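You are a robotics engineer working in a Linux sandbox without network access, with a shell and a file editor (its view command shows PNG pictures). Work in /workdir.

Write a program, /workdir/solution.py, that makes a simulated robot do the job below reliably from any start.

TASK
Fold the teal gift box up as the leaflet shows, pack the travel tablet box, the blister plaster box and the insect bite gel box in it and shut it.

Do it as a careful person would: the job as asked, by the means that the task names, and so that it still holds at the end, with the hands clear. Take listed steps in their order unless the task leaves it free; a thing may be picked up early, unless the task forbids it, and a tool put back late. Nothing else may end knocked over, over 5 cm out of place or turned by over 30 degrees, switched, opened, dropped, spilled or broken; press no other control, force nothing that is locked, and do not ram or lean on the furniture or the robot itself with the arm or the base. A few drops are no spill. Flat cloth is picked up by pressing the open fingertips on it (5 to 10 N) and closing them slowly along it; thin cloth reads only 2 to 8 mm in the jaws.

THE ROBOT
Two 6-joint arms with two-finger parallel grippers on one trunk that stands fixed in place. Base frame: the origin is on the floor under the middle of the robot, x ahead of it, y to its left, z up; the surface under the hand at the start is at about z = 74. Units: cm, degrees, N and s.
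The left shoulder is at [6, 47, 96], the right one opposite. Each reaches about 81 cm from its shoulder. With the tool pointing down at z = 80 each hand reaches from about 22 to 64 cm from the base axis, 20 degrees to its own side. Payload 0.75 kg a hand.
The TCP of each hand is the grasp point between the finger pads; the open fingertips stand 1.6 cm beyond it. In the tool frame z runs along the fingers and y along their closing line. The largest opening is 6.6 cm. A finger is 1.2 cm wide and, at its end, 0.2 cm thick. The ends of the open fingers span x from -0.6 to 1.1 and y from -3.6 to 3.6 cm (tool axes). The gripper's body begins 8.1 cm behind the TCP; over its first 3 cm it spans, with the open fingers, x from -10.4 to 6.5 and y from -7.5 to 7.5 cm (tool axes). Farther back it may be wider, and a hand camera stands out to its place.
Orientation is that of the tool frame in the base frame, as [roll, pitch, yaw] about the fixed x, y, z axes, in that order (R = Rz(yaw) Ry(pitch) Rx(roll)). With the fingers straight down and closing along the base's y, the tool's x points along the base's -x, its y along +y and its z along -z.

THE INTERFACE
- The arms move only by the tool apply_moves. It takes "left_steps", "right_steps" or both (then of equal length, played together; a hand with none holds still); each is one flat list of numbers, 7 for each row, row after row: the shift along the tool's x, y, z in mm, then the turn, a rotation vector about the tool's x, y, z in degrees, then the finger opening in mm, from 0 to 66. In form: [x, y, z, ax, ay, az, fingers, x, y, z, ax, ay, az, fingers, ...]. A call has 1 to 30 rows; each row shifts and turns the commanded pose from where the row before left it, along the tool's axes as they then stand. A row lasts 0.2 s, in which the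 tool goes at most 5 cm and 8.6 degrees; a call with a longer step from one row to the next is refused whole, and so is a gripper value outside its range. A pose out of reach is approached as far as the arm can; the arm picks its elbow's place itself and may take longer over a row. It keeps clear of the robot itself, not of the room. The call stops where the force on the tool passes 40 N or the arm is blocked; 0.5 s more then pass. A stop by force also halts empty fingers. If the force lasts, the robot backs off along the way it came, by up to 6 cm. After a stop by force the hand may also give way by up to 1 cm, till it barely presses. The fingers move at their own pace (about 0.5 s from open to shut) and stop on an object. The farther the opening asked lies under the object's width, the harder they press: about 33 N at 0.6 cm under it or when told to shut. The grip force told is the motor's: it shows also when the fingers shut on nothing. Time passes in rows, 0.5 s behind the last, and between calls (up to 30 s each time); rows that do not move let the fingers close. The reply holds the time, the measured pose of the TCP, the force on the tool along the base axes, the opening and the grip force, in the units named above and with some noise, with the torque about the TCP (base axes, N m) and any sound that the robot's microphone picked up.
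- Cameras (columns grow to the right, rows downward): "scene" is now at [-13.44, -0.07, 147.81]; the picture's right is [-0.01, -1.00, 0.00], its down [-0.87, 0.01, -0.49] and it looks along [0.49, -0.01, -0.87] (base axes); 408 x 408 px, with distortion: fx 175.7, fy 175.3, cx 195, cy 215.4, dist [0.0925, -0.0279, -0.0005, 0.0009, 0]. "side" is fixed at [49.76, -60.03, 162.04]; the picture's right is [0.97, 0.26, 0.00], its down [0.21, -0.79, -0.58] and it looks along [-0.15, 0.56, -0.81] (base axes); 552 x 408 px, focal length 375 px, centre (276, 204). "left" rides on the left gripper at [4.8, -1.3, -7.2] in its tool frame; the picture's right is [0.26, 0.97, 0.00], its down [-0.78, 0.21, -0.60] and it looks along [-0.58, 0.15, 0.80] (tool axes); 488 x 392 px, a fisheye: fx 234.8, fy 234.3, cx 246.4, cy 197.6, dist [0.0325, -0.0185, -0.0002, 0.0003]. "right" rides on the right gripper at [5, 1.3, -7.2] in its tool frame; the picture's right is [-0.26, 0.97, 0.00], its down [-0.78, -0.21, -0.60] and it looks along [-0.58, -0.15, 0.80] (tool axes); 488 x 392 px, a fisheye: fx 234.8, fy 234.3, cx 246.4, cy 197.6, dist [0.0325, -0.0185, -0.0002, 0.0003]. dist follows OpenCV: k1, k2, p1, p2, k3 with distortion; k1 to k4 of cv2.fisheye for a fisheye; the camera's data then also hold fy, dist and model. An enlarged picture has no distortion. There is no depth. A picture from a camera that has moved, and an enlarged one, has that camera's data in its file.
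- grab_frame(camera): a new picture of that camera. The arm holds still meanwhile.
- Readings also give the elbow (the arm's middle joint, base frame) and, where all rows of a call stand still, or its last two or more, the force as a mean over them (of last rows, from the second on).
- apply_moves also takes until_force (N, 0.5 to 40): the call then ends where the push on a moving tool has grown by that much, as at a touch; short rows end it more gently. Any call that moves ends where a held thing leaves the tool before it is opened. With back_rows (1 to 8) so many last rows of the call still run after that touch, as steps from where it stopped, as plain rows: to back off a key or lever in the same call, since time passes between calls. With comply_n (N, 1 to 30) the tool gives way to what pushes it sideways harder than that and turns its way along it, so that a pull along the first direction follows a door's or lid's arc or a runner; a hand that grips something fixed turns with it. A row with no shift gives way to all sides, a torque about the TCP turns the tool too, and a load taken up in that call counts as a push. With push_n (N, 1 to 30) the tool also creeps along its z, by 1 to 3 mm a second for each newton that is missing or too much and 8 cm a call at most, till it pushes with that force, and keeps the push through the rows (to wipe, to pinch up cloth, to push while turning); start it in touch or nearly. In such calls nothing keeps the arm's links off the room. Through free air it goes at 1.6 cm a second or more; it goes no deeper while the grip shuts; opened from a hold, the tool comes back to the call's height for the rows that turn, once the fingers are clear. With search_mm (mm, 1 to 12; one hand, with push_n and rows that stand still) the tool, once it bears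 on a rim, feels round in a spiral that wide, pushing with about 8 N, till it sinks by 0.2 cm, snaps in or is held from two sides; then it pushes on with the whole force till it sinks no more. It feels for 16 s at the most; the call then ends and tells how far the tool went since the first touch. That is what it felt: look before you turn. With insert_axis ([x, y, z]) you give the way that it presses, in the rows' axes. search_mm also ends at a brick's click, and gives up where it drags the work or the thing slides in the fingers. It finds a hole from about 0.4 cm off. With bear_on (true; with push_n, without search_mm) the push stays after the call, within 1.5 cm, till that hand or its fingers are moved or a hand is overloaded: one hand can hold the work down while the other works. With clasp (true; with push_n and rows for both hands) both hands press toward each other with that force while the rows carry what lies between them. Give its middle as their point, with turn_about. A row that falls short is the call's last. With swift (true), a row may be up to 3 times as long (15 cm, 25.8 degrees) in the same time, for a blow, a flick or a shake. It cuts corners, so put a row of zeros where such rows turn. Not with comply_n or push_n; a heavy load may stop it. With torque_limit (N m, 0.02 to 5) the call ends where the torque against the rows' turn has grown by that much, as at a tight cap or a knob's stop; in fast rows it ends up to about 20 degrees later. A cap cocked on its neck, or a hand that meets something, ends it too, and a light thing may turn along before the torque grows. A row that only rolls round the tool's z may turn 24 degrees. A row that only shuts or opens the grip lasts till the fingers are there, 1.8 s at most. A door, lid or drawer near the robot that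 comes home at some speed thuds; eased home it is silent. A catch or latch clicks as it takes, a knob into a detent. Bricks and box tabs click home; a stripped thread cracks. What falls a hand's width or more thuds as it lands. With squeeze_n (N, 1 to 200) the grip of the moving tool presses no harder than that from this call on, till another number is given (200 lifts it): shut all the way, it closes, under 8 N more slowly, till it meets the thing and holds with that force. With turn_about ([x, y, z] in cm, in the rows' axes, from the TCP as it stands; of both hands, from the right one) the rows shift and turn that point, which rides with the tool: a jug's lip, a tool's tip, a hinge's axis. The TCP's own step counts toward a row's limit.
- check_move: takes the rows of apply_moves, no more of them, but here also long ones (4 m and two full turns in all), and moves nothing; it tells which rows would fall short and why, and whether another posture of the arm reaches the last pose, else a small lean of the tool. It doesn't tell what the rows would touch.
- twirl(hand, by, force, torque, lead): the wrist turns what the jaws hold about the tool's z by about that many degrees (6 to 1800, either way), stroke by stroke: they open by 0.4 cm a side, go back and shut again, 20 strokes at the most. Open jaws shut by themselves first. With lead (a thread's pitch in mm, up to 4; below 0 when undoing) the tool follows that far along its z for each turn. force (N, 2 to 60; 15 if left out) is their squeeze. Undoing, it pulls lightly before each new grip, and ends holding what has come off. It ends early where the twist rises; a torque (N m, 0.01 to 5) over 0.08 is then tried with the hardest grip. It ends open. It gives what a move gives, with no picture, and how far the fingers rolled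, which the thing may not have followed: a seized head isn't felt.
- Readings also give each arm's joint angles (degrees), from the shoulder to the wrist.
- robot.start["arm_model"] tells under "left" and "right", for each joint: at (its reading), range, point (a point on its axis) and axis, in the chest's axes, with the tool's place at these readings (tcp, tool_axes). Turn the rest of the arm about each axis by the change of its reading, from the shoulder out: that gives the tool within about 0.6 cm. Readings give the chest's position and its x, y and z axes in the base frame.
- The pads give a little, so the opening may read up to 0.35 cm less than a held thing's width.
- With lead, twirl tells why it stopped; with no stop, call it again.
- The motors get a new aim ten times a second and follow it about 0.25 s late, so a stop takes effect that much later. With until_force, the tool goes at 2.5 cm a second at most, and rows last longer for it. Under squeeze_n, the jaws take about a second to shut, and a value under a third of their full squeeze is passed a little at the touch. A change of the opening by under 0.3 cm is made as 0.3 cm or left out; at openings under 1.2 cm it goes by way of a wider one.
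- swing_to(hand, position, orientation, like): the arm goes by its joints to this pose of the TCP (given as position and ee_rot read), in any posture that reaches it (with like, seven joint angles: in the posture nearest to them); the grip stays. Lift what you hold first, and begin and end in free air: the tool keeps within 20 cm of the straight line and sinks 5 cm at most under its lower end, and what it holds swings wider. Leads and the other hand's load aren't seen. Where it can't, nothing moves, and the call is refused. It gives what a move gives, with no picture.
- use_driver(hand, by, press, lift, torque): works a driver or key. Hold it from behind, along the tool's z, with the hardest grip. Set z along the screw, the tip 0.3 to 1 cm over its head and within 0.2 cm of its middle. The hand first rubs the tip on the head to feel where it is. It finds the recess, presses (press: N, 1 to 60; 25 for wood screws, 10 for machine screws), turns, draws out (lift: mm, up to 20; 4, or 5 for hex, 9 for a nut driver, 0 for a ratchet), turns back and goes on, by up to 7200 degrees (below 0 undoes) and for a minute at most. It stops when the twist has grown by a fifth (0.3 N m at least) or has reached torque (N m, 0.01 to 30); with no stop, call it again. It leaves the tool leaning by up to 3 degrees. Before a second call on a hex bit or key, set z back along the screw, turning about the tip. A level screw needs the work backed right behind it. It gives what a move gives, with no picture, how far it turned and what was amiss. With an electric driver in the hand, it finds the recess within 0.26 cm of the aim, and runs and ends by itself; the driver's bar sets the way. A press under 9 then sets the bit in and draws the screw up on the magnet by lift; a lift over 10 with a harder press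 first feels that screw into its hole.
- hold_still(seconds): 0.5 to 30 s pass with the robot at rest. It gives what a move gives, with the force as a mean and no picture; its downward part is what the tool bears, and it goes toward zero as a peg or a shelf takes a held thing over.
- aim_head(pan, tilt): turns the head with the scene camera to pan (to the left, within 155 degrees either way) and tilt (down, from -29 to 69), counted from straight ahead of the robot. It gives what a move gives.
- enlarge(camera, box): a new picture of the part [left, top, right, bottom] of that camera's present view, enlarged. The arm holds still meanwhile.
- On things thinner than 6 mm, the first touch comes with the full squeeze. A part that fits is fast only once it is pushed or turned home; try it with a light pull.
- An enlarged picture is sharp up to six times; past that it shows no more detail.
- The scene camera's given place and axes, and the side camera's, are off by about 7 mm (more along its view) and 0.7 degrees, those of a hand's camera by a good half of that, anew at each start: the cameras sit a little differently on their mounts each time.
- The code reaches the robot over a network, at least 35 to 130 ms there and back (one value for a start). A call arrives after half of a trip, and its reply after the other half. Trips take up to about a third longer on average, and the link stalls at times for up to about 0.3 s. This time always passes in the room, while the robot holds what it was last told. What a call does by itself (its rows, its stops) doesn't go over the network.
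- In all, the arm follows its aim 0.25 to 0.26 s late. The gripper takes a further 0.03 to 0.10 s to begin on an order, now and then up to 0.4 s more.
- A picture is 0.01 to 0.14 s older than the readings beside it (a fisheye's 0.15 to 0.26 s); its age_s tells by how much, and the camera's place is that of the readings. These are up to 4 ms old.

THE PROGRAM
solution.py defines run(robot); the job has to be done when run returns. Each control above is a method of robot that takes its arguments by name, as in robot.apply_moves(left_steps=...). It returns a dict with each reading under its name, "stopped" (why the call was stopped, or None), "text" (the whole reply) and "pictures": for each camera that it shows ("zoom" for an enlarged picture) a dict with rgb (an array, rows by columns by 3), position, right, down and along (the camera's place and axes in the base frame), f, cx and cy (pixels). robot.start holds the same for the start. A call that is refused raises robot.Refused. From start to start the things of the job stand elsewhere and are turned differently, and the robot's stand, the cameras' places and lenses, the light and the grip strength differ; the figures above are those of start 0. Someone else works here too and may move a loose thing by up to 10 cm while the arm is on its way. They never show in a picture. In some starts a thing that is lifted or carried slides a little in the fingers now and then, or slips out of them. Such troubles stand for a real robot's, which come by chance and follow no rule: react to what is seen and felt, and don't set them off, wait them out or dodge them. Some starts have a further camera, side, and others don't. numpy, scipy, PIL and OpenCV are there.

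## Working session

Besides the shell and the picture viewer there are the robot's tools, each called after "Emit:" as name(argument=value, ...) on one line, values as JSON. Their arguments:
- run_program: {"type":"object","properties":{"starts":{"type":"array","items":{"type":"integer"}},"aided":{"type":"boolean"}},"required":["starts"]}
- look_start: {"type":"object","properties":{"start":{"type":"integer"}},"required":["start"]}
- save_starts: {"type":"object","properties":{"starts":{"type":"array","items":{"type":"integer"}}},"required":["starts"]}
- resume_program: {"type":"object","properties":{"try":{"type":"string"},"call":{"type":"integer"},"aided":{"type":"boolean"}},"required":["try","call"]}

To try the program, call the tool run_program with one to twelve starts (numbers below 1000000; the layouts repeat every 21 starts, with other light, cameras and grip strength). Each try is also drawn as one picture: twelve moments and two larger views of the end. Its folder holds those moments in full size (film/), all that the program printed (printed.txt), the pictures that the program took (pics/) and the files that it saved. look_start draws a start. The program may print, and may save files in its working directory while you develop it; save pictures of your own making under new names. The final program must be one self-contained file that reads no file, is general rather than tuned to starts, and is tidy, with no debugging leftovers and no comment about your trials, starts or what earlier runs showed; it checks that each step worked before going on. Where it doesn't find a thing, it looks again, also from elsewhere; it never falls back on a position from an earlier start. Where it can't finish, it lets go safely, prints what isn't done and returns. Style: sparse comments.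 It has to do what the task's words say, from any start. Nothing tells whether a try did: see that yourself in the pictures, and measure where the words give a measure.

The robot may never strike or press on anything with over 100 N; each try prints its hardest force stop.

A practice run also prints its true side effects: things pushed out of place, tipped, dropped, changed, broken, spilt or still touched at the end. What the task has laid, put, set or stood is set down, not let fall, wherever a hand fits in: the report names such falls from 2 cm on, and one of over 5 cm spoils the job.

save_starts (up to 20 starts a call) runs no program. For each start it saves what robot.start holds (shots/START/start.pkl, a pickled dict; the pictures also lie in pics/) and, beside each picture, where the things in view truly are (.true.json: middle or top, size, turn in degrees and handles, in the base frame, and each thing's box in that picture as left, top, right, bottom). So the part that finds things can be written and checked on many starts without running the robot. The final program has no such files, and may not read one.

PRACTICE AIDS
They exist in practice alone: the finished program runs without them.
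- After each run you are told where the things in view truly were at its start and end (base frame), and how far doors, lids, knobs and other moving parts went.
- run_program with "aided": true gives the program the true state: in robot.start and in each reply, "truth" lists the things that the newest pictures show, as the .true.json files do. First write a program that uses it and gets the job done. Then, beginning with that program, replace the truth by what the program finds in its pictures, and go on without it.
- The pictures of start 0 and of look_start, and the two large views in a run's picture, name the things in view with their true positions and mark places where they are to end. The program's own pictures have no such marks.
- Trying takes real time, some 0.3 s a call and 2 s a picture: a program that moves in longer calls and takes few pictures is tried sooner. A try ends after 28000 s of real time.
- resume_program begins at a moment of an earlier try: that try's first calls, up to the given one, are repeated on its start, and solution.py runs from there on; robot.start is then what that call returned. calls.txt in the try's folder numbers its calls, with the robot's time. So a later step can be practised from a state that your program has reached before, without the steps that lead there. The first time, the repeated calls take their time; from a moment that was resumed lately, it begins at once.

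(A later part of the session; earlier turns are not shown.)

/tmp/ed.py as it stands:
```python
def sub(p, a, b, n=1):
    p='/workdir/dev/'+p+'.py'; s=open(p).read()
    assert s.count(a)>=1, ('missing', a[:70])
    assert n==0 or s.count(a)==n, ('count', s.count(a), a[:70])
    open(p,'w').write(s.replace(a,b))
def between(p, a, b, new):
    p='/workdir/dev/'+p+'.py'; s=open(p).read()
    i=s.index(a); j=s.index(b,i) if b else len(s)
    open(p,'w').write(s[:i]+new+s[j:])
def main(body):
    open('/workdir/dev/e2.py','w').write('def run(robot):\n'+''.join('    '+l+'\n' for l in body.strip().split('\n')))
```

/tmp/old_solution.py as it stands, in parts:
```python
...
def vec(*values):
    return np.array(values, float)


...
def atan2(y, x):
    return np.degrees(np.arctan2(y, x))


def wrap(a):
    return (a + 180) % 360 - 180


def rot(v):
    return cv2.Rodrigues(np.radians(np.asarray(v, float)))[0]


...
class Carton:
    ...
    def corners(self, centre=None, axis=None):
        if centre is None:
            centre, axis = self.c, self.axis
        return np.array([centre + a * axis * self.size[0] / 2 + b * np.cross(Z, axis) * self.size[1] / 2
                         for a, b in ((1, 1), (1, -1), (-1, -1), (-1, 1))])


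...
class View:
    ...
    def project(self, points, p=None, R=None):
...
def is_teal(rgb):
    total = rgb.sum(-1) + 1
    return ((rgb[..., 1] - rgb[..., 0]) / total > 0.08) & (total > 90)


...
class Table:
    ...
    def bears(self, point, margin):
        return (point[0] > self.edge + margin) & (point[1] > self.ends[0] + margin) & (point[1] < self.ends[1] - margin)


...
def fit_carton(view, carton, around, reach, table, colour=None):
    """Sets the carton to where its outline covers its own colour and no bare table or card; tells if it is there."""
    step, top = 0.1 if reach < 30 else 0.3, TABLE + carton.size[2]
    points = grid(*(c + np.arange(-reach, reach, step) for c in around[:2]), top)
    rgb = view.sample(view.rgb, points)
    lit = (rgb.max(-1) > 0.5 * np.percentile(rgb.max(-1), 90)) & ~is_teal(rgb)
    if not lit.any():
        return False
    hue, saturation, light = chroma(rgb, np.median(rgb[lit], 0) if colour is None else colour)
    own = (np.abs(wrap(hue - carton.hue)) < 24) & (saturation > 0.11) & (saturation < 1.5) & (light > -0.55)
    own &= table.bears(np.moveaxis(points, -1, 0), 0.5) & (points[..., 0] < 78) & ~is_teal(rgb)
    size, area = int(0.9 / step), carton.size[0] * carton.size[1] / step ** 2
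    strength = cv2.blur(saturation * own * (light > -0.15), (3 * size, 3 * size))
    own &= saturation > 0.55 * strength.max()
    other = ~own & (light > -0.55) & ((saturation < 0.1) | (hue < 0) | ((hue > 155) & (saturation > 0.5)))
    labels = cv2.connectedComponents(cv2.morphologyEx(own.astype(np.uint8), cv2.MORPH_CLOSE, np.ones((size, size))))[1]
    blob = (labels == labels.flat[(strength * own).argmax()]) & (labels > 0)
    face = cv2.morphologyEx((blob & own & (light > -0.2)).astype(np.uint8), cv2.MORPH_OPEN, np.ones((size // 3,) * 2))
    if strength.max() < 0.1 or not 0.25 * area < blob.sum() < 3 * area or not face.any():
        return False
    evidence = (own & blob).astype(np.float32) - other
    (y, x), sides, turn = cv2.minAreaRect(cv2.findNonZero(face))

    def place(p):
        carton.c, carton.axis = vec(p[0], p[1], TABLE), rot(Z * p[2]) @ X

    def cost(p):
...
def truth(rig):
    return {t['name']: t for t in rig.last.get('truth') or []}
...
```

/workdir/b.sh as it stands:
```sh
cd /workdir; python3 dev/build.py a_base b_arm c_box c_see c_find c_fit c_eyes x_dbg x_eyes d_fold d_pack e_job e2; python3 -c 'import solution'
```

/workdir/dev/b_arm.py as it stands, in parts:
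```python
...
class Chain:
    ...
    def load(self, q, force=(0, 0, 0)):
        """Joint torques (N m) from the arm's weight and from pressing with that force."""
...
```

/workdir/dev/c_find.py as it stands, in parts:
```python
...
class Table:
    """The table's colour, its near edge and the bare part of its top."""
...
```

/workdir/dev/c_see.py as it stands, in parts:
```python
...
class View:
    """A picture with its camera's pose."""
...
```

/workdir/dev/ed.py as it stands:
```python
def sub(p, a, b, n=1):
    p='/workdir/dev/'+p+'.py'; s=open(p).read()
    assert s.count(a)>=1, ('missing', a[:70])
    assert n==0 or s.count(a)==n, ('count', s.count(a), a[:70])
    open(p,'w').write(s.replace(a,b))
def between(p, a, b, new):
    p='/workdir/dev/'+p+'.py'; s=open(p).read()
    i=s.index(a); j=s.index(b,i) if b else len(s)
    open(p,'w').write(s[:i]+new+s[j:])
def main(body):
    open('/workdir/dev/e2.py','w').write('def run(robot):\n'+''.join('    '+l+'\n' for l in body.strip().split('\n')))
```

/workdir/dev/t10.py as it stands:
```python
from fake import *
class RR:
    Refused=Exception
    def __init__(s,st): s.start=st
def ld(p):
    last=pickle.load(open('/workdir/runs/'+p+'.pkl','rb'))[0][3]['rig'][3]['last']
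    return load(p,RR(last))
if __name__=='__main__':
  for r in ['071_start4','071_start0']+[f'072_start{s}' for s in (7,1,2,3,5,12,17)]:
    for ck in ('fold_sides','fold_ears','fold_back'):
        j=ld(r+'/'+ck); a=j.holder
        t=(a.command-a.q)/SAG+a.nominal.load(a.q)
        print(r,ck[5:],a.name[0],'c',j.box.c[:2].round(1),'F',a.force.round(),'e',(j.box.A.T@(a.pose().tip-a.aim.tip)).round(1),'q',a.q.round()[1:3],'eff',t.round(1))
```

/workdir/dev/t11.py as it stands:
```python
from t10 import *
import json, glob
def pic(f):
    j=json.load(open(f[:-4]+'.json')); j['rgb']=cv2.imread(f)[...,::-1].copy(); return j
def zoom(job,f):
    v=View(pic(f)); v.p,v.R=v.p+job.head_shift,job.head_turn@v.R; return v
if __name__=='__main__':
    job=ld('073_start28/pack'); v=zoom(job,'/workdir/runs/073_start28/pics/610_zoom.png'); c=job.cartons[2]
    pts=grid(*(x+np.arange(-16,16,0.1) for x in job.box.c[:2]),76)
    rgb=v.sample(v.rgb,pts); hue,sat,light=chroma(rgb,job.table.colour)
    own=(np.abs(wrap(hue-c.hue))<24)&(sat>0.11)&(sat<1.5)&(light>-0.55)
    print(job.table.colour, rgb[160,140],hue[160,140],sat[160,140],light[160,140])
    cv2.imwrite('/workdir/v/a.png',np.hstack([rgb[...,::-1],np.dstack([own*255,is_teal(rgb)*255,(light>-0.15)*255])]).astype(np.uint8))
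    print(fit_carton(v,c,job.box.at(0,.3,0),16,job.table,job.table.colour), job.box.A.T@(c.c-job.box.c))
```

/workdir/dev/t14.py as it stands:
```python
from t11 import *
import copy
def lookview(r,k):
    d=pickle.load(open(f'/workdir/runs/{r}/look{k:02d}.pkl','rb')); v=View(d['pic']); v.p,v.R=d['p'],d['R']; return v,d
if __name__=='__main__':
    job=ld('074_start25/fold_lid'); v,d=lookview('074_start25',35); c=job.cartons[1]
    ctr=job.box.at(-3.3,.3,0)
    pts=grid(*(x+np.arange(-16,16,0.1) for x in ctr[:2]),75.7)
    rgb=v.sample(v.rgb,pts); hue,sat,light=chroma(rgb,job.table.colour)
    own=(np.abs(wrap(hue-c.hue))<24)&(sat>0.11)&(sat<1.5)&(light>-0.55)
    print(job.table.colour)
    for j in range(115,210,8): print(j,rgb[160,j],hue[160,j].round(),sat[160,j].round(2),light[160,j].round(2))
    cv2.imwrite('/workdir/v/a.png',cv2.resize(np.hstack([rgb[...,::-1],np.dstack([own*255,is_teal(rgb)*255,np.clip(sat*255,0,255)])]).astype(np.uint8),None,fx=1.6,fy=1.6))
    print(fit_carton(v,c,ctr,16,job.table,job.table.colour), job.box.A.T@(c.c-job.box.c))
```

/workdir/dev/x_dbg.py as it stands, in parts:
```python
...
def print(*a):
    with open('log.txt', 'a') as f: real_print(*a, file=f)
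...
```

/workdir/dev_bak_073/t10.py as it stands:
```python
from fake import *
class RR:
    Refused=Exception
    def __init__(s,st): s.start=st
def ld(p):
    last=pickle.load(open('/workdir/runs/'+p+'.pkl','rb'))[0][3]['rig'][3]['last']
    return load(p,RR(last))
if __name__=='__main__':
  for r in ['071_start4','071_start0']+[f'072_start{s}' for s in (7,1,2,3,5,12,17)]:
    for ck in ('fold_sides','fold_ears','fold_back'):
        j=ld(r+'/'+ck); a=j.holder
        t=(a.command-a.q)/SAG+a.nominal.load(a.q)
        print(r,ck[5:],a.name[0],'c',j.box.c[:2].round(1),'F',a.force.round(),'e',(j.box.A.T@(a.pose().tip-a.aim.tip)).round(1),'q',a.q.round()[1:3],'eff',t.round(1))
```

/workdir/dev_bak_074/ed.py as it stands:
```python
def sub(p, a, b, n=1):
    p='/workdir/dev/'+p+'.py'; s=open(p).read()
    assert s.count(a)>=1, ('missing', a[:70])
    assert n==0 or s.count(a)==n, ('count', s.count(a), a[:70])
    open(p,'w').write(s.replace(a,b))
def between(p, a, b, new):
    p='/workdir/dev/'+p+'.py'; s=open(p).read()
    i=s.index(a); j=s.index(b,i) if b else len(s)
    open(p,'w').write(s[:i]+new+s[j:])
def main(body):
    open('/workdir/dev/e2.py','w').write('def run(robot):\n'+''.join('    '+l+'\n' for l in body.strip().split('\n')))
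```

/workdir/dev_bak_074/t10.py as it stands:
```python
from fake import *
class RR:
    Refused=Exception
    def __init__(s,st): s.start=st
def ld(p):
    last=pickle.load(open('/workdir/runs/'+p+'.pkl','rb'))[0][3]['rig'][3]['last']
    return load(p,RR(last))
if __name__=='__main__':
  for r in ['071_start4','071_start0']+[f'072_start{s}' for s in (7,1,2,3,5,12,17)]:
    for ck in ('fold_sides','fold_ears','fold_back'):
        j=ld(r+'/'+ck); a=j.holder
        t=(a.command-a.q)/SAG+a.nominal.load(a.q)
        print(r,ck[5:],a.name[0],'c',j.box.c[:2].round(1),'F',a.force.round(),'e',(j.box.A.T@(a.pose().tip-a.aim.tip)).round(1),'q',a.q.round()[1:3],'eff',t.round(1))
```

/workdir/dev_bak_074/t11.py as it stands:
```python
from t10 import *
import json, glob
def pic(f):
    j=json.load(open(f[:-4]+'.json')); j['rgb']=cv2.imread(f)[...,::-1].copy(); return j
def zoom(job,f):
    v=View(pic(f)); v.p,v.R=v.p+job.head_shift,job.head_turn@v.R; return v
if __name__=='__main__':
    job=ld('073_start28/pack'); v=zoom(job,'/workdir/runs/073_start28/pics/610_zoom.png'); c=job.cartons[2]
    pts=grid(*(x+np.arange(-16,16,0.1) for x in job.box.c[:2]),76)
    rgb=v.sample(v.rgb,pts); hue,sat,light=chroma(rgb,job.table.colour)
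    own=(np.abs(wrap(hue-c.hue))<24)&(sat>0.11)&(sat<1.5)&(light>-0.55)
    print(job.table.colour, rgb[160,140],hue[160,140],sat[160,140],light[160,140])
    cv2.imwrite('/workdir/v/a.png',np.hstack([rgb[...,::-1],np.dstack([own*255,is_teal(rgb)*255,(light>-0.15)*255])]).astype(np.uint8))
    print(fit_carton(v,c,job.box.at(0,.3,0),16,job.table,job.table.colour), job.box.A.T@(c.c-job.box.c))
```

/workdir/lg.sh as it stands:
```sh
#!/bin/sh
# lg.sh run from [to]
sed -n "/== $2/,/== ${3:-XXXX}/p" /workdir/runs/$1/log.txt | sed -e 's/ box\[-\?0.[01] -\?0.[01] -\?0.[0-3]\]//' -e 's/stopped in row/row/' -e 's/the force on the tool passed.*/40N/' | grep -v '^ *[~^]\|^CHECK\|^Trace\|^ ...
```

View /workdir/v/a.png

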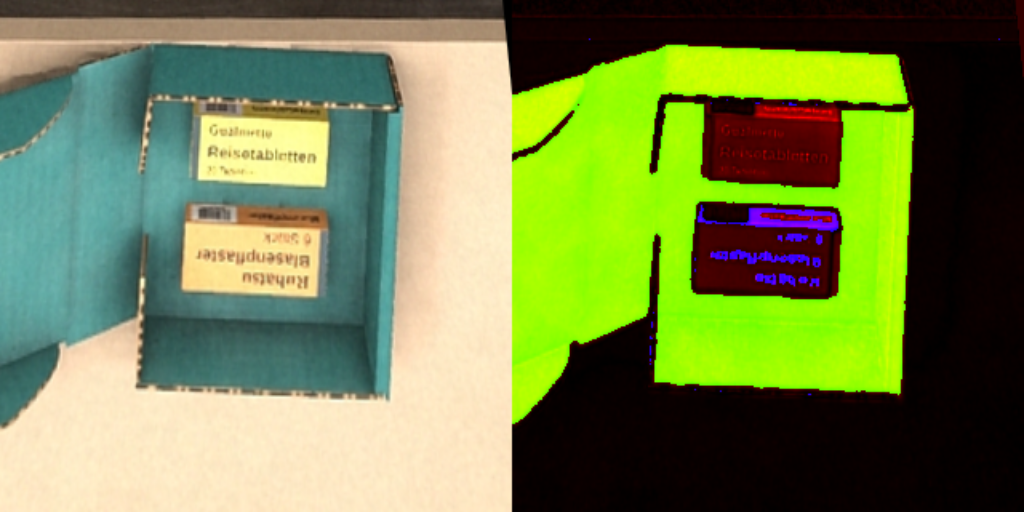

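Emit:
save_starts(starts=[1000,1001,1002,1003,1004,1005,1006,1007,1008,1009,1010,1011,1012,1013,1014,1015,1016,1017,1018,1019])

```text
shots/1000: start.pkl, pics/000_scene.true.json, pics/000_right.true.json, pics/000_left.true.json, pics/000_side.true.json
shots/1001: start.pkl, pics/000_scene.true.json, pics/000_right.true.json, pics/000_left.true.json, pics/000_side.true.json
shots/1002: start.pkl, pics/000_scene.true.json, pics/000_right.true.json, pics/000_left.true.json, pics/000_side.true.json
shots/1003: start.pkl, pics/000_scene.true.json, pics/000_right.true.json, pics/000_left.true.json, pics/000_side.true.json
shots/1004: start.pkl, pics/000_scene.true.json, pics/000_right.true.json, pics/000_left.true.json, pics/000_side.true.json
shots/1005: start.pkl, pics/000_scene.true.json, pics/000_right.true.json, pics/000_left.true.json, pics/000_side.true.json
shots/1006: start.pkl, pics/000_scene.true.json, pics/000_right.true.json, pics/000_left.true.json, pics/000_side.true.json
shots/1007: start.pkl, pics/000_scene.true.json, pics/000_right.true.json, pics/000_left.true.json, pics/000_side.true.json
shots/1008: start.pkl, pics/000_scene.true.json, pics/000_right.true.json, pics/000_left.true.json, pics/000_side.true.json
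shots/1009: start.pkl, pics/000_scene.true.json, pics/000_right.true.json, pics/000_left.true.json, pics/000_side.true.json
shots/1010: start.pkl, pics/000_scene.true.json, pics/000_right.true.json, pics/000_left.true.json, pics/000_side.true.json
shots/1011: start.pkl, pics/000_scene.true.json, pics/000_right.true.json, pics/000_left.true.json, pics/000_side.true.json
shots/1012: start.pkl, pics/000_scene.true.json, pics/000_right.true.json, pics/000_left.true.json, pics/000_side.true.json
shots/1013: start.pkl, pics/000_scene.true.json, pics/000_right.true.json, pics/000_left.true.json, pics/000_side.true.json
shots/1014: start.pkl, pics/000_scene.true.json, pics/000_right.true.json, pics/000_left.true.json, pics/000_side.true.json
shots/1015: start.pkl, pics/000_scene.true.json, pics/000_right.true.json, pics/000_left.true.json, pics/000_side.true.json
shots/1016: start.pkl, pics/000_scene.true.json, pics/000_right.true.json, pics/000_left.true.json, pics/000_side.true.json
shots/1017: start.pkl, pics/000_scene.true.json, pics/000_right.true.json, pics/000_left.true.json, pics/000_side.true.json
shots/1018: start.pkl, pics/000_scene.true.json, pics/000_right.true.json, pics/000_left.true.json, pics/000_side.true.json
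shots/1019: start.pkl, pics/000_scene.true.json, pics/000_right.true.json, pics/000_left.true.json, pics/000_side.true.json
```

Emit:
save_starts(starts=[1020,1021,1022,1023,1024,1025,1026,1027,1028,1029,1030,1031,1032,1033,1034,1035,1036,1037,1038,1039])

```text
shots/1020: start.pkl, pics/000_scene.true.json, pics/000_right.true.json, pics/000_left.true.json, pics/000_side.true.json
shots/1021: start.pkl, pics/000_scene.true.json, pics/000_right.true.json, pics/000_left.true.json, pics/000_side.true.json
shots/1022: start.pkl, pics/000_scene.true.json, pics/000_right.true.json, pics/000_left.true.json, pics/000_side.true.json
shots/1023: start.pkl, pics/000_scene.true.json, pics/000_right.true.json, pics/000_left.true.json, pics/000_side.true.json
shots/1024: start.pkl, pics/000_scene.true.json, pics/000_right.true.json, pics/000_left.true.json, pics/000_side.true.json
shots/1025: start.pkl, pics/000_scene.true.json, pics/000_right.true.json, pics/000_left.true.json, pics/000_side.true.json
shots/1026: start.pkl, pics/000_scene.true.json, pics/000_right.true.json, pics/000_left.true.json, pics/000_side.true.json
shots/1027: start.pkl, pics/000_scene.true.json, pics/000_right.true.json, pics/000_left.true.json, pics/000_side.true.json
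shots/1028: start.pkl, pics/000_scene.true.json, pics/000_right.true.json, pics/000_left.true.json, pics/000_side.true.json
shots/1029: start.pkl, pics/000_scene.true.json, pics/000_right.true.json, pics/000_left.true.json, pics/000_side.true.json
shots/1030: start.pkl, pics/000_scene.true.json, pics/000_right.true.json, pics/000_left.true.json, pics/000_side.true.json
shots/1031: start.pkl, pics/000_scene.true.json, pics/000_right.true.json, pics/000_left.true.json, pics/000_side.true.json
shots/1032: start.pkl, pics/000_scene.true.json, pics/000_right.true.json, pics/000_left.true.json, pics/000_side.true.json
shots/1033: start.pkl, pics/000_scene.true.json, pics/000_right.true.json, pics/000_left.true.json, pics/000_side.true.json
shots/1034: start.pkl, pics/000_scene.true.json, pics/000_right.true.json, pics/000_left.true.json, pics/000_side.true.json
shots/1035: start.pkl, pics/000_scene.true.json, pics/000_right.true.json, pics/000_left.true.json, pics/000_side.true.json
shots/1036: start.pkl, pics/000_scene.true.json, pics/000_right.true.json, pics/000_left.true.json, pics/000_side.true.json
shots/1037: start.pkl, pics/000_scene.true.json, pics/000_right.true.json, pics/000_left.true.json, pics/000_side.true.json
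shots/1038: start.pkl, pics/000_scene.true.json, pics/000_right.true.json, pics/000_left.true.json, pics/000_side.true.json
shots/1039: start.pkl, pics/000_scene.true.json, pics/000_right.true.json, pics/000_left.true.json, pics/000_side.true.json
```

Emit:
save_starts(starts=[1040,1041,1042,1043,1044,1045,1046,1047,1048,1049,1050,1051,1052,1053,1054,1055,1056,1057,1058,1059])

```text
shots/1040: start.pkl, pics/000_scene.true.json, pics/000_right.true.json, pics/000_left.true.json, pics/000_side.true.json
shots/1041: start.pkl, pics/000_scene.true.json, pics/000_right.true.json, pics/000_left.true.json, pics/000_side.true.json
shots/1042: start.pkl, pics/000_scene.true.json, pics/000_right.true.json, pics/000_left.true.json, pics/000_side.true.json
shots/1043: start.pkl, pics/000_scene.true.json, pics/000_right.true.json, pics/000_left.true.json, pics/000_side.true.json
shots/1044: start.pkl, pics/000_scene.true.json, pics/000_right.true.json, pics/000_left.true.json, pics/000_side.true.json
shots/1045: start.pkl, pics/000_scene.true.json, pics/000_right.true.json, pics/000_left.true.json, pics/000_side.true.json
shots/1046: start.pkl, pics/000_scene.true.json, pics/000_right.true.json, pics/000_left.true.json, pics/000_side.true.json
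shots/1047: start.pkl, pics/000_scene.true.json, pics/000_right.true.json, pics/000_left.true.json, pics/000_side.true.json
shots/1048: start.pkl, pics/000_scene.true.json, pics/000_right.true.json, pics/000_left.true.json, pics/000_side.true.json
shots/1049: start.pkl, pics/000_scene.true.json, pics/000_right.true.json, pics/000_left.true.json, pics/000_side.true.json
shots/1050: start.pkl, pics/000_scene.true.json, pics/000_right.true.json, pics/000_left.true.json, pics/000_side.true.json
shots/1051: start.pkl, pics/000_scene.true.json, pics/000_right.true.json, pics/000_left.true.json, pics/000_side.true.json
shots/1052: start.pkl, pics/000_scene.true.json, pics/000_right.true.json, pics/000_left.true.json, pics/000_side.true.json
shots/1053: start.pkl, pics/000_scene.true.json, pics/000_right.true.json, pics/000_left.true.json, pics/000_side.true.json
shots/1054: start.pkl, pics/000_scene.true.json, pics/000_right.true.json, pics/000_left.true.json, pics/000_side.true.json
shots/1055: start.pkl, pics/000_scene.true.json, pics/000_right.true.json, pics/000_left.true.json, pics/000_side.true.json
shots/1056: start.pkl, pics/000_scene.true.json, pics/000_right.true.json, pics/000_left.true.json, pics/000_side.true.json
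shots/1057: start.pkl, pics/000_scene.true.json, pics/000_right.true.json, pics/000_left.true.json, pics/000_side.true.json
shots/1058: start.pkl, pics/000_scene.true.json, pics/000_right.true.json, pics/000_left.true.json, pics/000_side.true.json
shots/1059: start.pkl, pics/000_scene.true.json, pics/000_right.true.json, pics/000_left.true.json, pics/000_side.true.json
```

```bash
cd /workdir && nproc && cat shots/1000/pics/000_scene.true.json | head -c 900; cat > dev/t15.py <<'EOF'
from t11 import *
from multiprocessing import Pool
import os
CS=[('travel tablet box', (8.5, 4.0, 1.8), -93),('blister plaster box', (9.0, 4.2, 1.7), -46),('insect bite gel box', (10.0, 3.0, 2.0), 131)]
def tr(s):
    T={}
    for f in glob.glob(f'/workdir/shots/{s}/pics/*.true.json'):
        j=json.load(open(f))
        for t in (j if isinstance(j,list) else j.get('things',j)): T[t['name']]=t
    return T
def one(s):
    st=pickle.load(open(f'/workdir/shots/{s}/start.pkl','rb')); v=View(st['pictures']['scene']); t=Table(v)
    o=[f'{s} L{int(s)%21}',t.colour.round().astype(int),round(t.edge),np.round(t.ends).astype(int)]
    for cam in ('left','right','side'):
        if cam in st['pictures']: o.append(np.percentile(st['pictures'][cam]['rgb'].reshape(-1,3),85,axis=0).astype(int))
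    return t.colour.max(),o
if __name__=='__main__':
    with Pool(4) as p: R=p.map(one,sorted(os.listdir('/workdir/shots'),key=int))
    R.sort(key=lambda r:r[0])
    for _,o in R[:8]+R[-22:]: print(*o)
    print(len(R))
EOF
cd dev && python3 t15.py
```

```text
2
{"time_s": 0.0, "things": [{"name": "teal gift box", "centre": [37.7, 20.9, 74.1], "size": [17.3, 15.3, 0.3], "yaw": 162.0, "tilt": 0, "foot_top_z": [74.0, 74.3], "box": [152, 172, 198, 211]}, {"name": "travel tablet box", "centre": [40.9, 53.3, 74.9], "size": [8.5, 4.0, 1.8], "yaw": -116.0, "tilt": 0, "foot_top_z": [74.0, 75.8], "box": [103, 167, 123, 182]}, {"name": "teal gift box inside", "top": [37.7, 20.8, 74.3], "size": [14.6, 11.6], "yaw": 162.0}, {"name": "blister plaster box", "centre": [54.4, 43.7, 74.8], "size": [9.0, 4.2, 1.7], "yaw": -75.0, "tilt": 0, "foot_top_z": [74.0, 75.7], "box": [131, 153, 150, 162]}, {"name": "insect bite gel box", "centre": [42.6, -26.7, 75.0], "size": [10.0, 3.0, 2.0], "yaw": -46.0, "tilt": 0, "foot_top_z": [74.0, 76.0], "box": [267, 188, 290, 204]}, {"name": "teal gift box lid", "centre": [31.7, 2.2, 74.1], "moves": "turns", "axis": [-0.95, 0.3, 01029 L0 [171 163 140] 26 [-65  65] [199 184 157] [159 143 122] [193 176 150]
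1049 L20 [172 162 142] 36 [-74  56] [195 178 159] [228 222 202] [179 170 153]
1004 L17 [176 160 137] 24 [-70  58] [208 188 162] [228 208 179] [198 186 165]
4 L4 [179 165 140] 36 [-75  54] [202 193 179] [220 205 181] [163 151 135]
1010 L2 [183 178 158] 30 [-70  60] [207 190 165] [190 186 167] [213 201 179]
1041 L12 [183 161 130] 24 [-54  76] [181 181 160] [206 186 156] [213 197 167]
9 L9 [184 177 157] 30 [-80  50] [200 190 173] [202 197 176] [196 180 157]
1021 L13 [185 177 152] 26 [-56  74] [231 214 191] [210 201 178] [214 204 181]
1009 L1 [214 204 190] 26 [-55  76] [222 214 204] [205 194 179] [212 202 187]
31 L10 [215 192 177] 26 [-71  60] [210 204 190] [197 189 175] [222 213 198]
1040 L11 [216 197 165] 31 [-70  59] [210 189 161] [224 214 188] [217 196 165]
1026 L18 [217 208 182] 31 [-70  60] [232 223 200] [250 239 210] [216 204 179]
1039 L10 [218 210 192] 26 [-71  60] [227 221 203] [220 213 195] [206 197 180]
1054 L4 [218 194 154] 35 [-73  56] [254 208 161] [221 216 184] [217 200 167]
1016 L8 [219 203 179] 25 [-54  76] [207 204 190] [215 204 184] [217 207 192]
1017 L9 [220 208 181] 30 [-80  50] [253 232 204] [227 218 193] [228 212 185]
14 L14 [222 194 154] 26 [-74  54] [222 199 164] [227 207 173] [230 207 176]
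1035 L6 [222 212 182] 25 [-63  66] [234 222 195] [254 242 208] [224 209 180]
1044 L15 [223 206 176] 26 [-80  45] [203 189 167] [255 255 228] [220 221 201]
3 L3 [224 204 179] 30 [-59  70] [229 219 211] [229 216 194] [241 228 213]
1057 L7 [224 213 184] 34 [-74  55] [238 219 190] [254 238 201] [220 202 173]
1058 L8 [225 216 185] 24 [-54  76] [246 236 211] [213 205 183] [226 214 189]
1000 L13 [226 208 186] 25 [-56  74] [209 203 190] [241 235 217] [225 214 193]
1050 L0 [226 202 163] 25 [-62  67] [240 228 200] [242 222 181] [234 213 178]
1005 L18 [227 213 184] 30 [-70  58] [217 208 187] [232 219 196] [224 205 180]
38 L17 [228 204 171] 26 [-70  60] [190 178 154] [210 190 162] [179 171 149]
1034 L5 [228 219 191] 24 [-64  64] [254 246 219] [255 255 229] [243 236 212]
1015 L7 [232 206 176] 34 [-74  55] [221 209 184] [226 220 206] [209 200 182]
1020 L12 [235 223 190] 24 [-54  74] [241 220 184] [244 219 180] [218 207 180]
1024 L16 [249 235 213] 36 [-76  52] [232 220 204] [244 238 219] [225 213 189]
85
```

```bash
cd /workdir/dev && cat > p_tmp.py <<'EOF'
from ed import *
sub('c_fit','''    own = (np.abs(wrap(hue - carton.hue)) < 24) & (saturation > 0.11) & (saturation < 1.5) & (light > -0.55)
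    own &= table.bears(np.moveaxis(points, -1, 0), 0.5) & (points[..., 0] < 78) & ~is_teal(rgb)
    size, area = int(0.9 / step), carton.size[0] * carton.size[1] / step ** 2
''','''    size, area = int(0.9 / step), carton.size[0] * carton.size[1] / step ** 2
    # Overexposed pixels take their hue from the print and the shaded faces beside them.
    burnt = rgb.max(-1) > 246
    weight = saturation * (lit & ~burnt) * np.clip(-light, 0, 0.3) + 1e-4 * saturation * burnt
    hue = np.where(burnt, atan2(*(cv2.blur(weight * f(hue), (3 * size, 3 * size)) for f in (sin, cos))), hue)
    own = (np.abs(wrap(hue - carton.hue)) < 24) & (saturation > 0.11) & (saturation < 1.5) & (light > -0.55)
    own &= table.bears(np.moveaxis(points, -1, 0), 0.5) & (points[..., 0] < 78) & ~is_teal(rgb)
''')
EOF
python3 p_tmp.py && sh ../b.sh && cat > t16.py <<'EOF'
from t14 import *
from t15 import CS, tr
import importlib.util, os, sys
from multiprocessing import Pool
sp=importlib.util.spec_from_file_location('old','/tmp/old_solution.py'); old=importlib.util.module_from_spec(sp); sp.loader.exec_module(old)
LEVELS=(0,235,246,256,268)
def gained(v,colour,level):
    g=level/colour.max() if level else 1
    if g<1 and colour.max()>225: g=1
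    w=copy.copy(v); w.rgb=np.minimum(v.rgb*g,255).astype(np.float32); return w,np.minimum(colour*g,255)
def err(k,ok,t):
    if not ok: return 99,99
    return np.linalg.norm((k.c-t['centre'])[:2]),abs(wrap(2*(atan2(k.axis[1],k.axis[0])-t['yaw']))/2)
def case(a):
    d,ck=a
    job=ld(d[14:]+'/'+ck); out=[]
    if 'zoom' not in job.rig.last['pictures']: return out
    v=View(job.rig.last['pictures']['zoom']); v.p,v.R=v.p+job.head_shift,job.head_turn@v.R
    T=truth(job.rig)
    for c in job.cartons:
        t=T.get(c.name)
        if not t: continue
        uv=v.project(c.corners(np.array(t['centre']),rot(Z*t['yaw'])@X))
        if uv.min()<5 or uv.max()>min(v.rgb.shape[:2])-5: continue
        for L in LEVELS:
            w,col=gained(v,job.table.colour,L)
            for i,f in enumerate((old.fit_carton,fit_carton)):
                k=copy.copy(c); out.append((ck,c.name[:6],L,i,d[14:],*err(k,f(w,k,np.array(t['centre']),16,job.table,col),t)))
    return out
def whole(s):
    st=pickle.load(open(f'/workdir/shots/{s}/start.pkl','rb')); v=View(st['pictures']['scene']); tb=Table(v); out=[]
    T={t['name']:t for t in json.load(open(f'/workdir/shots/{s}/pics/000_scene.true.json'))['things']}
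    for c in CS:
        t=T.get(c[0])
        if not t: continue
        for L in LEVELS:
            w,col=gained(v,tb.colour,L)
            for i,f in enumerate((old.fit_carton,fit_carton)):
                k=Carton(*c); out.append(('whole',c[0][:6],L,i,s,*err(k,f(w,k,vec(50,0),80,tb,col),t)))
    return out
if __name__=='__main__':
    jobs=[(d,ck) for d in sorted(glob.glob('/workdir/runs/07[1-9]_start*')) for ck in ('make_room','pack') if os.path.exists(f'{d}/{ck}.pkl')]
    with Pool(2) as p: R=sum(p.map(case,jobs),[])+sum(p.map(whole,sorted(os.listdir('/workdir/shots'),key=int)[25:55]),[])
    pickle.dump(R,open('/tmp/R.pkl','wb'))
    for key in sorted({r[:2] for r in R}):
        o=[]
        for L in LEVELS:
            s=[]
            for i in (0,1):
                E=np.array([r[5:] for r in R if r[:4]==key+(L,i)]); lim=3 if key[0]=='whole' else 1.6 if key==('pack','travel') else .9
                s.append('%d+%d'%((E[:,0]==99).sum(),((E[:,0]<99)&((E[:,0]>lim)|((E[:,1]>8)&(key[0]!='whole')))).sum()))
            o.append('>'.join(s))
        print(key,len(E),*o,sep='   ')
EOF
time python3 t16.py
```

```text
('make_room', 'bliste')   8   0+0>0+0   0+0>0+0   5+0>0+0   5+0>0+0   1+1>0+0
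('make_room', 'insect')   29   0+2>0+2   0+2>0+2   0+2>0+2   0+2>0+2   0+2>0+2
('make_room', 'travel')   8   0+0>0+0   0+0>0+0   0+0>0+0   0+0>0+0   0+0>0+1
('pack', 'bliste')   30   0+7>0+1   0+14>0+1   0+20>0+2   5+18>0+3   4+17>0+10
('pack', 'insect')   30   0+5>0+3   0+5>0+6   0+5>0+8   0+5>0+8   4+5>4+8
('pack', 'travel')   30   0+10>0+9   0+8>0+8   0+6>0+9   0+5>0+8   0+7>1+7
('whole', 'bliste')   30   2+1>2+1   2+1>2+1   2+0>2+0   4+0>2+1   2+0>2+0
('whole', 'insect')   30   0+0>0+0   0+0>0+0   0+0>0+0   0+0>0+0   0+1>0+1
('whole', 'travel')   30   0+0>0+0   0+0>0+0   0+0>0+0   0+0>0+0   0+0>0+0
real	2m19.811s
user	4m21.032s
sys	0m6.949s
```

```bash
cd /workdir/dev && python3 - <<'EOF'
import pickle
R=pickle.load(open('/tmp/R.pkl','rb'))
import collections
D=collections.defaultdict(list)
for r in R:
    if r[3]==1: D[(r[0],r[1],r[4])].append('%.1f/%.0f'%r[5:])
for k,v in sorted(D.items()):
    E=[r[5:] for r in R if r[3]==1 and (r[0],r[1],r[4])==k]
    lim=3 if k[0]=='whole' else 1.6 if k[:2]==('pack','travel') else .9
    if any(e[0]>lim or (e[1]>8 and k[0]!='whole') for e in E[:4]): print(*k,*v)
EOF
cd ..; for d in runs/07[234]_start*; do echo $d $(grep '^cartons' $d/log.txt | tail -2| cut -c8-| sed 's/seen.*//' | tr '\n' '|') $(grep '^gap' $d/log.txt); done | cut -c6-
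```

```text
make_room insect 072_start1 1.3/0 1.3/0 1.3/0 1.3/0 1.3/0
make_room insect 073_start22 1.1/0 1.1/0 1.1/0 1.1/0 1.1/0
pack bliste 072_start5 0.7/5 0.6/1 0.8/3 1.7/3 1.7/1
pack bliste 073_start22 0.6/1 0.4/9 0.3/9 0.5/9 0.1/8
pack bliste 074_start26 1.0/2 0.7/1 0.9/3 0.6/2 1.1/0
pack bliste 074_start33 0.7/0 0.7/2 0.9/2 1.1/6 1.2/2
pack insect 071_start0 0.5/4 0.5/10 0.2/14 0.2/14 0.2/15
pack insect 071_start11 0.1/4 0.1/4 0.6/12 0.6/12 0.6/4
pack insect 072_start1 0.9/0 0.9/8 1.0/7 0.9/9 0.9/1
pack insect 073_start13 0.7/1 0.7/6 0.6/7 0.8/9 0.7/6
pack insect 073_start15 0.4/2 0.3/12 0.1/10 0.2/11 0.3/12
pack insect 073_start20 0.5/1 0.6/10 0.6/9 0.6/2 0.5/9
pack insect 073_start22 0.7/0 0.6/15 0.6/14 0.6/14 0.5/14
pack insect 074_start16 0.9/1 0.8/4 1.0/0 0.9/1 0.4/5
pack insect 074_start21 0.8/1 0.2/9 0.2/9 0.2/9 0.2/7
pack insect 074_start26 1.0/3 0.7/3 0.7/2 0.7/1 0.5/2
pack travel 071_start0 0.9/1 0.9/2 1.0/5 1.8/3 99.0/99
pack travel 071_start4 1.2/2 0.8/10 1.2/4 1.3/2 1.3/1
pack travel 072_start1 1.9/2 1.8/2 1.9/3 1.8/3 1.9/2
pack travel 072_start17 1.4/1 1.3/3 0.9/9 1.0/5 1.0/8
pack travel 072_start2 0.1/16 0.3/7 0.4/3 0.4/3 0.6/4
pack travel 072_start5 1.7/0 1.7/6 1.7/1 1.7/6 1.5/1
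pack travel 073_start13 2.0/1 1.9/1 2.3/1 1.9/4 1.7/0
pack travel 073_start22 1.7/1 1.7/2 1.7/2 1.6/3 1.8/1
pack travel 073_start6 0.9/11 1.4/8 1.4/7 1.4/3 1.4/2
pack travel 074_start21 1.7/2 0.9/11 1.0/12 1.0/8 1.1/6
pack travel 074_start23 1.2/7 0.5/13 0.6/11 0.7/10 0.9/10
pack travel 074_start26 2.0/3 2.0/2 2.0/2 1.9/2 2.0/1
pack travel 074_start33 1.6/0 1.6/1 1.6/0 1.5/2 1.3/1
pack travel 074_start37 0.1/4 0.1/4 0.2/10 0.8/2 0.8/0
whole bliste 1012 3.1/78 3.3/74 2.8/82 3.5/65 2.8/75
whole bliste 1022 99.0/99 99.0/99 99.0/99 99.0/99 99.0/99
whole bliste 1024 99.0/99 99.0/99 99.0/99 99.0/99 99.0/99
072_start1 (3.5 -0.1 1.2 0) (-3.3 -0.8 1.1 -1) | (5.2 -0.0 1.2 -1) (-4.4 -0.8 1.1 1) (0.4 -0.8 1.3 1) | gap -0.07
072_start12 (3.4 0.6 1.2 -0) (-3.3 0.9 1.1 -0) | (4.6 0.7 1.2 -1) (-4.8 1.0 1.1 1) (-0.1 0.0 1.3 -0) | gap 0.01
072_start17 (3.8 -0.1 1.2 -0) (-2.9 -0.1 1.1 1) | (4.7 -0.2 1.2 -1) (-4.4 -0.2 1.1 -1) (0.1 0.3 1.3 -1) | gap 0.39
072_start2 (3.8 0.7 1.2 -0) (-2.8 0.9 1.1 -0) | (5.1 0.7 1.2 -0) (-4.3 0.9 1.1 -0) (0.2 0.7 1.3 -0) | gap 0.39
072_start3 (3.2 0.5 1.2 -1) (-3.4 0.3 1.1 -1) | (4.6 0.4 1.2 -1) (-4.8 0.2 1.1 0) (0.1 0.2 1.3 0) | gap 0.62
072_start5 (3.9 1.4 1.2 -0) (-2.7 1.0 1.1 -0) | (5.2 1.4 1.2 -1) (-3.9 1.0 1.1 -1) (0.5 -0.0 1.3 0) | gap 0.14
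072_start6
072_start7 (3.3 0.4 1.2 -0) (-3.3 0.4 1.1 -0) | (4.7 0.4 1.2 -1) (-4.7 0.5 1.1 -0) (0.1 0.4 1.3 -0) | gap 0.23 lw=95
072_start8
072_start9 (3.6 0.4 1.2 0) (-3.0 1.0 1.1 0) | (4.9 0.4 1.2 0) (-4.1 1.1 1.1 -1) (0.5 0.1 1.3 0) | gap 0.10
073_start10 (3.4 0.3 1.2 0) (-3.4 0.2 1.1 0) | (4.7 0.4 1.2 -1) (-4.4 0.2 1.1 -0) (0.2 0.0 1.3 -0) | gap 0.21
073_start13 (5.1 0.4 1.2 -0) (-3.8 0.9 1.1 -0) | (5.2 0.5 1.2 -2) (-4.2 0.9 1.1 -2) (0.7 0.8 1.3 -1) | gap 0.07
073_start14 (3.6 0.7 1.2 0) (-2.8 0.3 1.1 0) | (4.8 0.6 1.2 -2) (-4.6 0.3 1.1 0) (0.1 0.6 1.3 0) | gap 0.37
073_start15 (3.4 1.2 1.2 0) (-3.2 1.1 1.1 -1) | (4.9 1.2 1.2 -0) (-4.4 1.2 1.1 -0) (0.2 0.3 1.3 1) | gap -0.06
073_start16
073_start18 (3.1 0.4 1.2 0) (-3.6 0.5 1.1 -1) | (4.3 0.5 1.2 -1) (-4.9 0.5 1.1 0) (-0.2 0.2 1.3 0) | gap -0.02
073_start19
073_start20 (3.6 0.6 1.2 -1) (-3.0 0.9 1.1 -1) | (4.7 0.6 1.2 -1) (-4.6 0.9 1.1 -1) (0.0 0.8 1.3 -1) | gap 0.34
073_start22 (3.5 -0.0 1.2 -0) (-3.1 -0.7 1.1 1) | (5.2 0.1 1.2 -1) (-4.5 -0.7 1.1 1) (0.5 -0.8 1.3 1) | gap -0.02
073_start28 (4.6 0.7 1.2 -0) (-4.7 0.3 1.1 -0) (-0.0 0.2 1.3 -0) | (4.6 0.7 1.2 0) (-4.7 0.3 1.1 0) (-0.0 0.2 1.3 0) | gap 0.33
073_start6 (3.7 0.1 1.2 -0) (-3.2 0.1 1.1 1) | (5.1 0.2 1.2 -0) (-4.3 0.2 1.1 -0) (0.5 0.0 1.3 1) | gap 0.02
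073_start8 (3.6 0.2 1.2 0) (-3.1 0.3 1.1 1) | (4.8 0.3 1.2 0) (-4.4 0.2 1.1 0) (0.1 0.2 1.3 0) | gap 0.13
074_start16 (4.2 0.5 1.2 0) (-2.5 0.5 1.1 0) | (5.5 0.5 1.2 -1) (-3.7 0.5 1.1 -0) (0.9 0.2 1.3 -0) | gap 0.40
074_start19
074_start21 (3.5 0.2 1.2 1) (-3.2 0.1 1.1 -0) | (4.9 0.1 1.2 -1) (-4.3 0.1 1.1 -0) (0.5 0.1 1.3 -0) | gap -0.01
074_start23 (3.8 0.7 1.2 -0) (-2.9 0.6 1.1 -0) | (5.1 0.7 1.2 -1) (-4.2 0.6 1.1 0) (0.5 1.0 1.3 0) | gap 0.12
074_start24 (3.2 0.4 1.2 -1) (-3.4 0.3 1.1 -1) | (4.7 0.4 1.2 -0) (-5.9 0.0 1.1 7) (-0.1 0.1 1.3 -0) | gap 0.17
074_start25 (3.5 0.4 1.2 -0) (-3.5 0.3 1.1 -0) | (3.4 0.4 1.2 -0) (-3.5 0.3 1.1 -0) |
074_start26 (4.0 1.6 1.2 -2) (-2.9 1.1 1.1 -1) | (5.3 1.6 1.2 -1) (-4.2 1.1 1.1 0) (0.8 0.2 1.3 0) | gap 0.00
074_start30
074_start32 (3.1 0.5 1.2 0) (-3.7 0.5 1.1 -1) | (4.3 0.6 1.2 -1) (-4.9 0.5 1.1 -0) (-0.3 -0.0 1.3 -0) | gap 0.11
074_start33 (3.5 0.5 1.2 1) (-3.1 1.0 1.1 -0) | (4.9 0.5 1.2 -0) (-4.3 1.1 1.1 -0) (0.4 0.3 1.3 1) | gap 0.08
074_start37 (4.2 0.6 1.2 1) (-2.5 0.7 1.1 -0) | (5.3 0.6 1.2 -1) (-3.9 0.7 1.1 -0) (0.8 0.1 1.3 1) | gap 0.25
074_start38 (3.8 0.1 1.2 -1) (-3.2 -0.4 1.1 -1) | (4.7 0.3 1.2 -2) (-4.4 -0.2 1.1 -1) (0.2 0.0 1.3 -1) | gap 0.13
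```

```bash
cd /workdir; ./lg.sh 074_start19 fold_back | head -60; for d in runs/07[34]_start*; do echo $d $(./lg.sh ${d#runs/} fold_back pack | grep -o 'FL=[-0-9]*\|STOP' | tr '\n' ' ' | sed 's/FL=//g'); done | cut -c6-
```

```text
== fold_back
held      F=[ 8 -8 19] e=[-0.24 -0.19 -0.21]
close     (-2.09,0.21)(3.86,0.01) w=5.82 g=8 F=[-7 -7 15]
prised   FL=13 (-1.18,0.25)(3.77,0.89) w=4.85 g=14 F=[-11 -15  16]
prised   FL=21 (-1.09,0.22)(3.59,1.43) w=4.69 g=13 F=[-14 -19  19]
prised   FL=15 (-0.96,0.28)(2.45,2.45) w=3.9 g=0 F=[ -9 -15  14]
look25 FL=11 
held      F=[ 7 -6 20] e=[-0.23 -0.22 -0.21]
close     (-2.03,0.21)(3.74,0.01) w=5.63 g=12 F=[-5 -8 15]
prised   FL=29 (-1.13,0.21)(3.52,0.83) w=4.55 g=12 F=[-12 -17  18]
prised   FL=39 (-1.10,0.25)(3.32,1.46) w=4.44 g=9 F=[-14 -17  18]
prised   FL=62 (-1.10,0.27)(2.44,2.62) w=4.11 g=4 F=[-14 -20  16]
prised   FL=76 (-1.56,0.40)(1.62,3.10) w=4.03 g=7 F=[-12 -18  16]
look26 FL=37 
held      F=[ 6 -5 20] e=[-0.17 -0.25 -0.22]
pinched 0.20 FL=40 F=[-6 -4 10] e=[ 0.05 -0.17  0.12]
lifted   BW=82 FL=19 F=[-11 -23 -11] e=[ 0.03 -0.15 -0.2 ]
lowered  BW=35 FL=41 F=[-2  1  6] e=[ 0.05 -0.18  0.2 ]
look27 BW=31 
== fold_lid
held     BW=32 F=[ 7 -6 18] e=[-0.21 -0.24 -0.21]
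pinched 0.19  F=[4 2 3] e=[-0.07 -0.09  0.09]
twisted 0.25 BW=46 FL=-9 LID=-16 lw=118 F=[ 9  2 -7] e=[ 0.07  0.13 -0.15]
look28 BW=20/29 LID=0/-11 FL=-5 
held     BW=29 LID=-11 F=[ 9 -6 20] e=[-0.25 -0.38 -0.22]
crimped 0.72 FL=9 LID=-6 lw=172 F=[5 5 2] e=[ 0.03  0.09 -0.72]
look29 BW=21/29 LID=0/-9 FL=13 
held     LID=-9 F=[ 7 -5 20] e=[-0.18 -0.33 -0.2 ]
pinched 0.20 BW=27 F=[-2 -1 -8] e=[ 0.09 -0.13  0.03]
twisted 0.20 BW=41 FL=-25 rw=120 F=[-14 -16  12] e=[ 0.27  0.17 -0.24]
look30 BW=15/22 LID=0/-8 FL=-11 
held     BW=22 LID=-8 F=[ 7 -5 21] e=[-0.25 -0.37 -0.22]
STOP row 6 (right hand): 40N
look31 BW=14/21 LID=0/-9 
held     BW=21 LID=-9 F=[10 -7 20] e=[-0.2  -0.42 -0.21]
STOP row 6 (right hand): 40N
look32 BW=14/21 LID=0/-9 
held      F=[-3  6 23] e=[-0.17 -0.4  -0.19]
STOP row 5 (right hand): 40N
look33 BW=14/21 LID=0/-9 
held      F=[-2  3 21] e=[-0.15 -0.39 -0.18]
STOP row 6 (right hand): 40N
look34 BW=14/21 LID=0/-9 
held      F=[13 -7 21] e=[-0.2  -0.36 -0.19]
STOP row 6 (right hand): 40N
look35 BW=14/21 LID=0/-9 
  File "solution.py", line 1097, in run_from
  File "solution.py", line 1946, in fold_lid
  File "solution.py", line 1942, in bend
  File "solution.py", line 1764, in until
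<run_path>.Failed: bending the wings and the flap of the lid

073_start10 12 21 41 16 23 28 19 41 -21 -5 2 2 -18 -7 2 1 104 52
073_start13 14 24 40 47 18 19 16 39 26 -21 -6 2 2 -27 -7 2 -1 106 52
073_start14 13 21 40 18 20 21 18 42 23 -23 -1 2 4 -27 -10 1 3 3 105 55
073_start15 12 21 42 46 20 21 20 41 24 -26 -5 1 5 -27 -4 1 1 104 55 56
073_start16
073_start18 13 22 41 16 18 22 19 41 -20 -5 2 -2 -21 -7 2 -0 104 51
073_start19
073_start20 12 21 41 18 20 23 18 42 24 -23 -3 3 6 -24 -6 2 5 5 104 55
073_start22 13 21 41 18 16 27 20 42 20 -26 -6 2 1 -27 -9 2 -0 1 103 51
073_start28 13 21 42 48 26 25 18 39 -24 -2 1 5 -28 -6 2 4 3 102 53
073_start6 13 20 41 47 20 27 19 40 24 -25 -4 3 2 -26 -11 2 3 3 104 52
073_start8 13 22 42 47 20 26 17 40 25 -22 -4 3 3 -22 -7 3 2 104 52
074_start16 -4 13 21 41 19 23 40 26 -23 -2 3 4 -24 -2 3 6 6 104 54
074_start19 13 21 15 11 29 39 62 76 37 40 19 41 -9 -5 9 13 -25 -11 STOP STOP STOP STOP STOP
074_start21 13 21 41 48 20 26 20 40 23 -24 -3 2 3 -26 -7 2 4 4 104 53
074_start23 14 23 40 17 19 25 18 40 -23 -2 3 5 -16 -5 3 7 6 103 53
074_start24 14 23 42 49 20 26 18 42 24 -24 -3 2 3 -26 -10 2 2 103 53
074_start25 12 22 43 20 22 28 19 40 -25 -4 1 3 -26 -10 0 2 2 104 55
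074_start26 13 22 42 48 20 28 18 42 23 -25 -3 2 3 -26 -7 -0 3 3 104 53
074_start30
074_start32 13 22 41 47 19 28 18 40 25 -22 -2 2 2 -24 -6 3 3 4 104 52
074_start33 13 22 41 46 19 27 19 39 24 -25 -5 0 2 -25 -10 2 2 104 51
074_start37 13 20 40 47 20 23 19 40 23 -23 -1 -1 5 -23 -8 3 5 5 102 53
074_start38 13 22 42 47 18 24 19 42 23 -22 -5 2 2 -22 -6 3 2 4 104 52
```

```bash
cd /workdir; ./lg.sh 074_start30 fold_front | head -24; sed -n 238,262p runs/074_start30/calls.txt | cut -c1-200
```

```text
== fold_front
held     rfe=86 F=[-8 -9 20] e=[-0.    0.37 -0.06]
close     (-1.63,0.19)(4.58,-0.02) w=6.08 g=9 F=[-13  15  13]
prised   IW=6 WT=6 (-0.55,0.25)(4.47,1.00) w=4.93 g=12 F=[-6 14 15]
prised   IW=12 WT=9 (-0.54,0.25)(4.30,1.66) w=4.9 g=11 F=[-16  23  17]
prised   IW=30 WT=11 (-0.54,0.28)(3.46,3.16) w=4.79 g=13 F=[-19  28  17]
prised   IW=38 (-0.45,0.32)(3.04,3.57) w=4.63 g=7 F=[-20  32  15]
nudge    IW=13 LS=88 WT=0 (-4.29,3.66)(0.49,4.36) w=4.7 g=1 F=[ 19 -13  -6]
nudge    LS=89 RS=92 box[-0.6 0.2 -2.3] (-4.40,3.51)(0.16,4.12) w=4.46 g=0 F=[-9  7  4]
feel -0.27 RS=90 box[-0.6 0.2 -2.5]
raised    box[-0.6 0.2 -2.5] (-1.35,5.13)(1.41,3.14) w=3.26 g=0 F=[-12   9   4]
tuck      box[-0.6 0.2 -2.5] (-1.61,4.22)(1.13,2.90) w=2.9 g=0 F=[-12  10   3]
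tucked    box[-0.6 0.2 -2.5] (-1.38,1.84)(1.24,1.88) w=2.48 g=0 F=[ 12 -13  -3]
seat 2    box[-0.6 0.2 -2.5] (-0.22,2.05)(-0.08,2.06) w=0.0 g=26 F=[-13  14   3]
seat -4   box[-0.6 0.2 -2.5] (0.49,1.24)(0.63,1.24) w=0.0 g=26 F=[ 15 -15  -6]
seat -9   box[-0.6 0.2 -2.5] (0.48,1.33)(0.62,1.31) w=0.0 g=26 F=[ 15 -13  -7]
seat -14  box[-0.6 0.2 -2.5] (0.48,1.38)(0.61,1.35) w=0.0 g=26 F=[ 14 -13  -6]
seat -19  box[-0.6 0.2 -2.5] (0.56,1.47)(0.69,1.42) w=0.0 g=26 F=[ 14 -11  -8]
STOP the inner wall does not come upright  box[-0.6 0.2 -2.5]
look19 FW=-2/-0 WT=-6/0 IW=25 s-=90 s+=91 mv[-0.5 0.1 -2.6] 
look20  mv[1.5 -0.8 3.9] 
held     LS=89 lbe=88 F=[11  8 20] e=[-0.05  0.54 -0.06]
feel -0.31 
raised    (-1.16,4.89)(1.53,2.96) w=3.17 g=0 F=[-11   9   4]
238 452.3 s apply_moves
239 452.4 s enlarge
240 454.4 s apply_moves
241 457.9 s apply_moves
242 459.9 s apply_moves
243 461.0 s apply_moves
244 461.9 s apply_moves
245 462.9 s apply_moves
246 464.7 s apply_moves
247 465.9 s apply_moves
248 466.9 s apply_moves
249 467.9 s apply_moves
250 471.5 s apply_moves
251 473.4 s apply_moves
252 476.9 s apply_moves
253 478.4 s apply_moves
254 480.7 s apply_moves
255 482.9 s apply_moves
256 487.5 s apply_moves
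257 489.3 s apply_moves
258 490.3 s apply_moves
259 491.3 s apply_moves
260 492.3 s apply_moves
261 494.1 s apply_moves
262 495.5 s apply_moves
```

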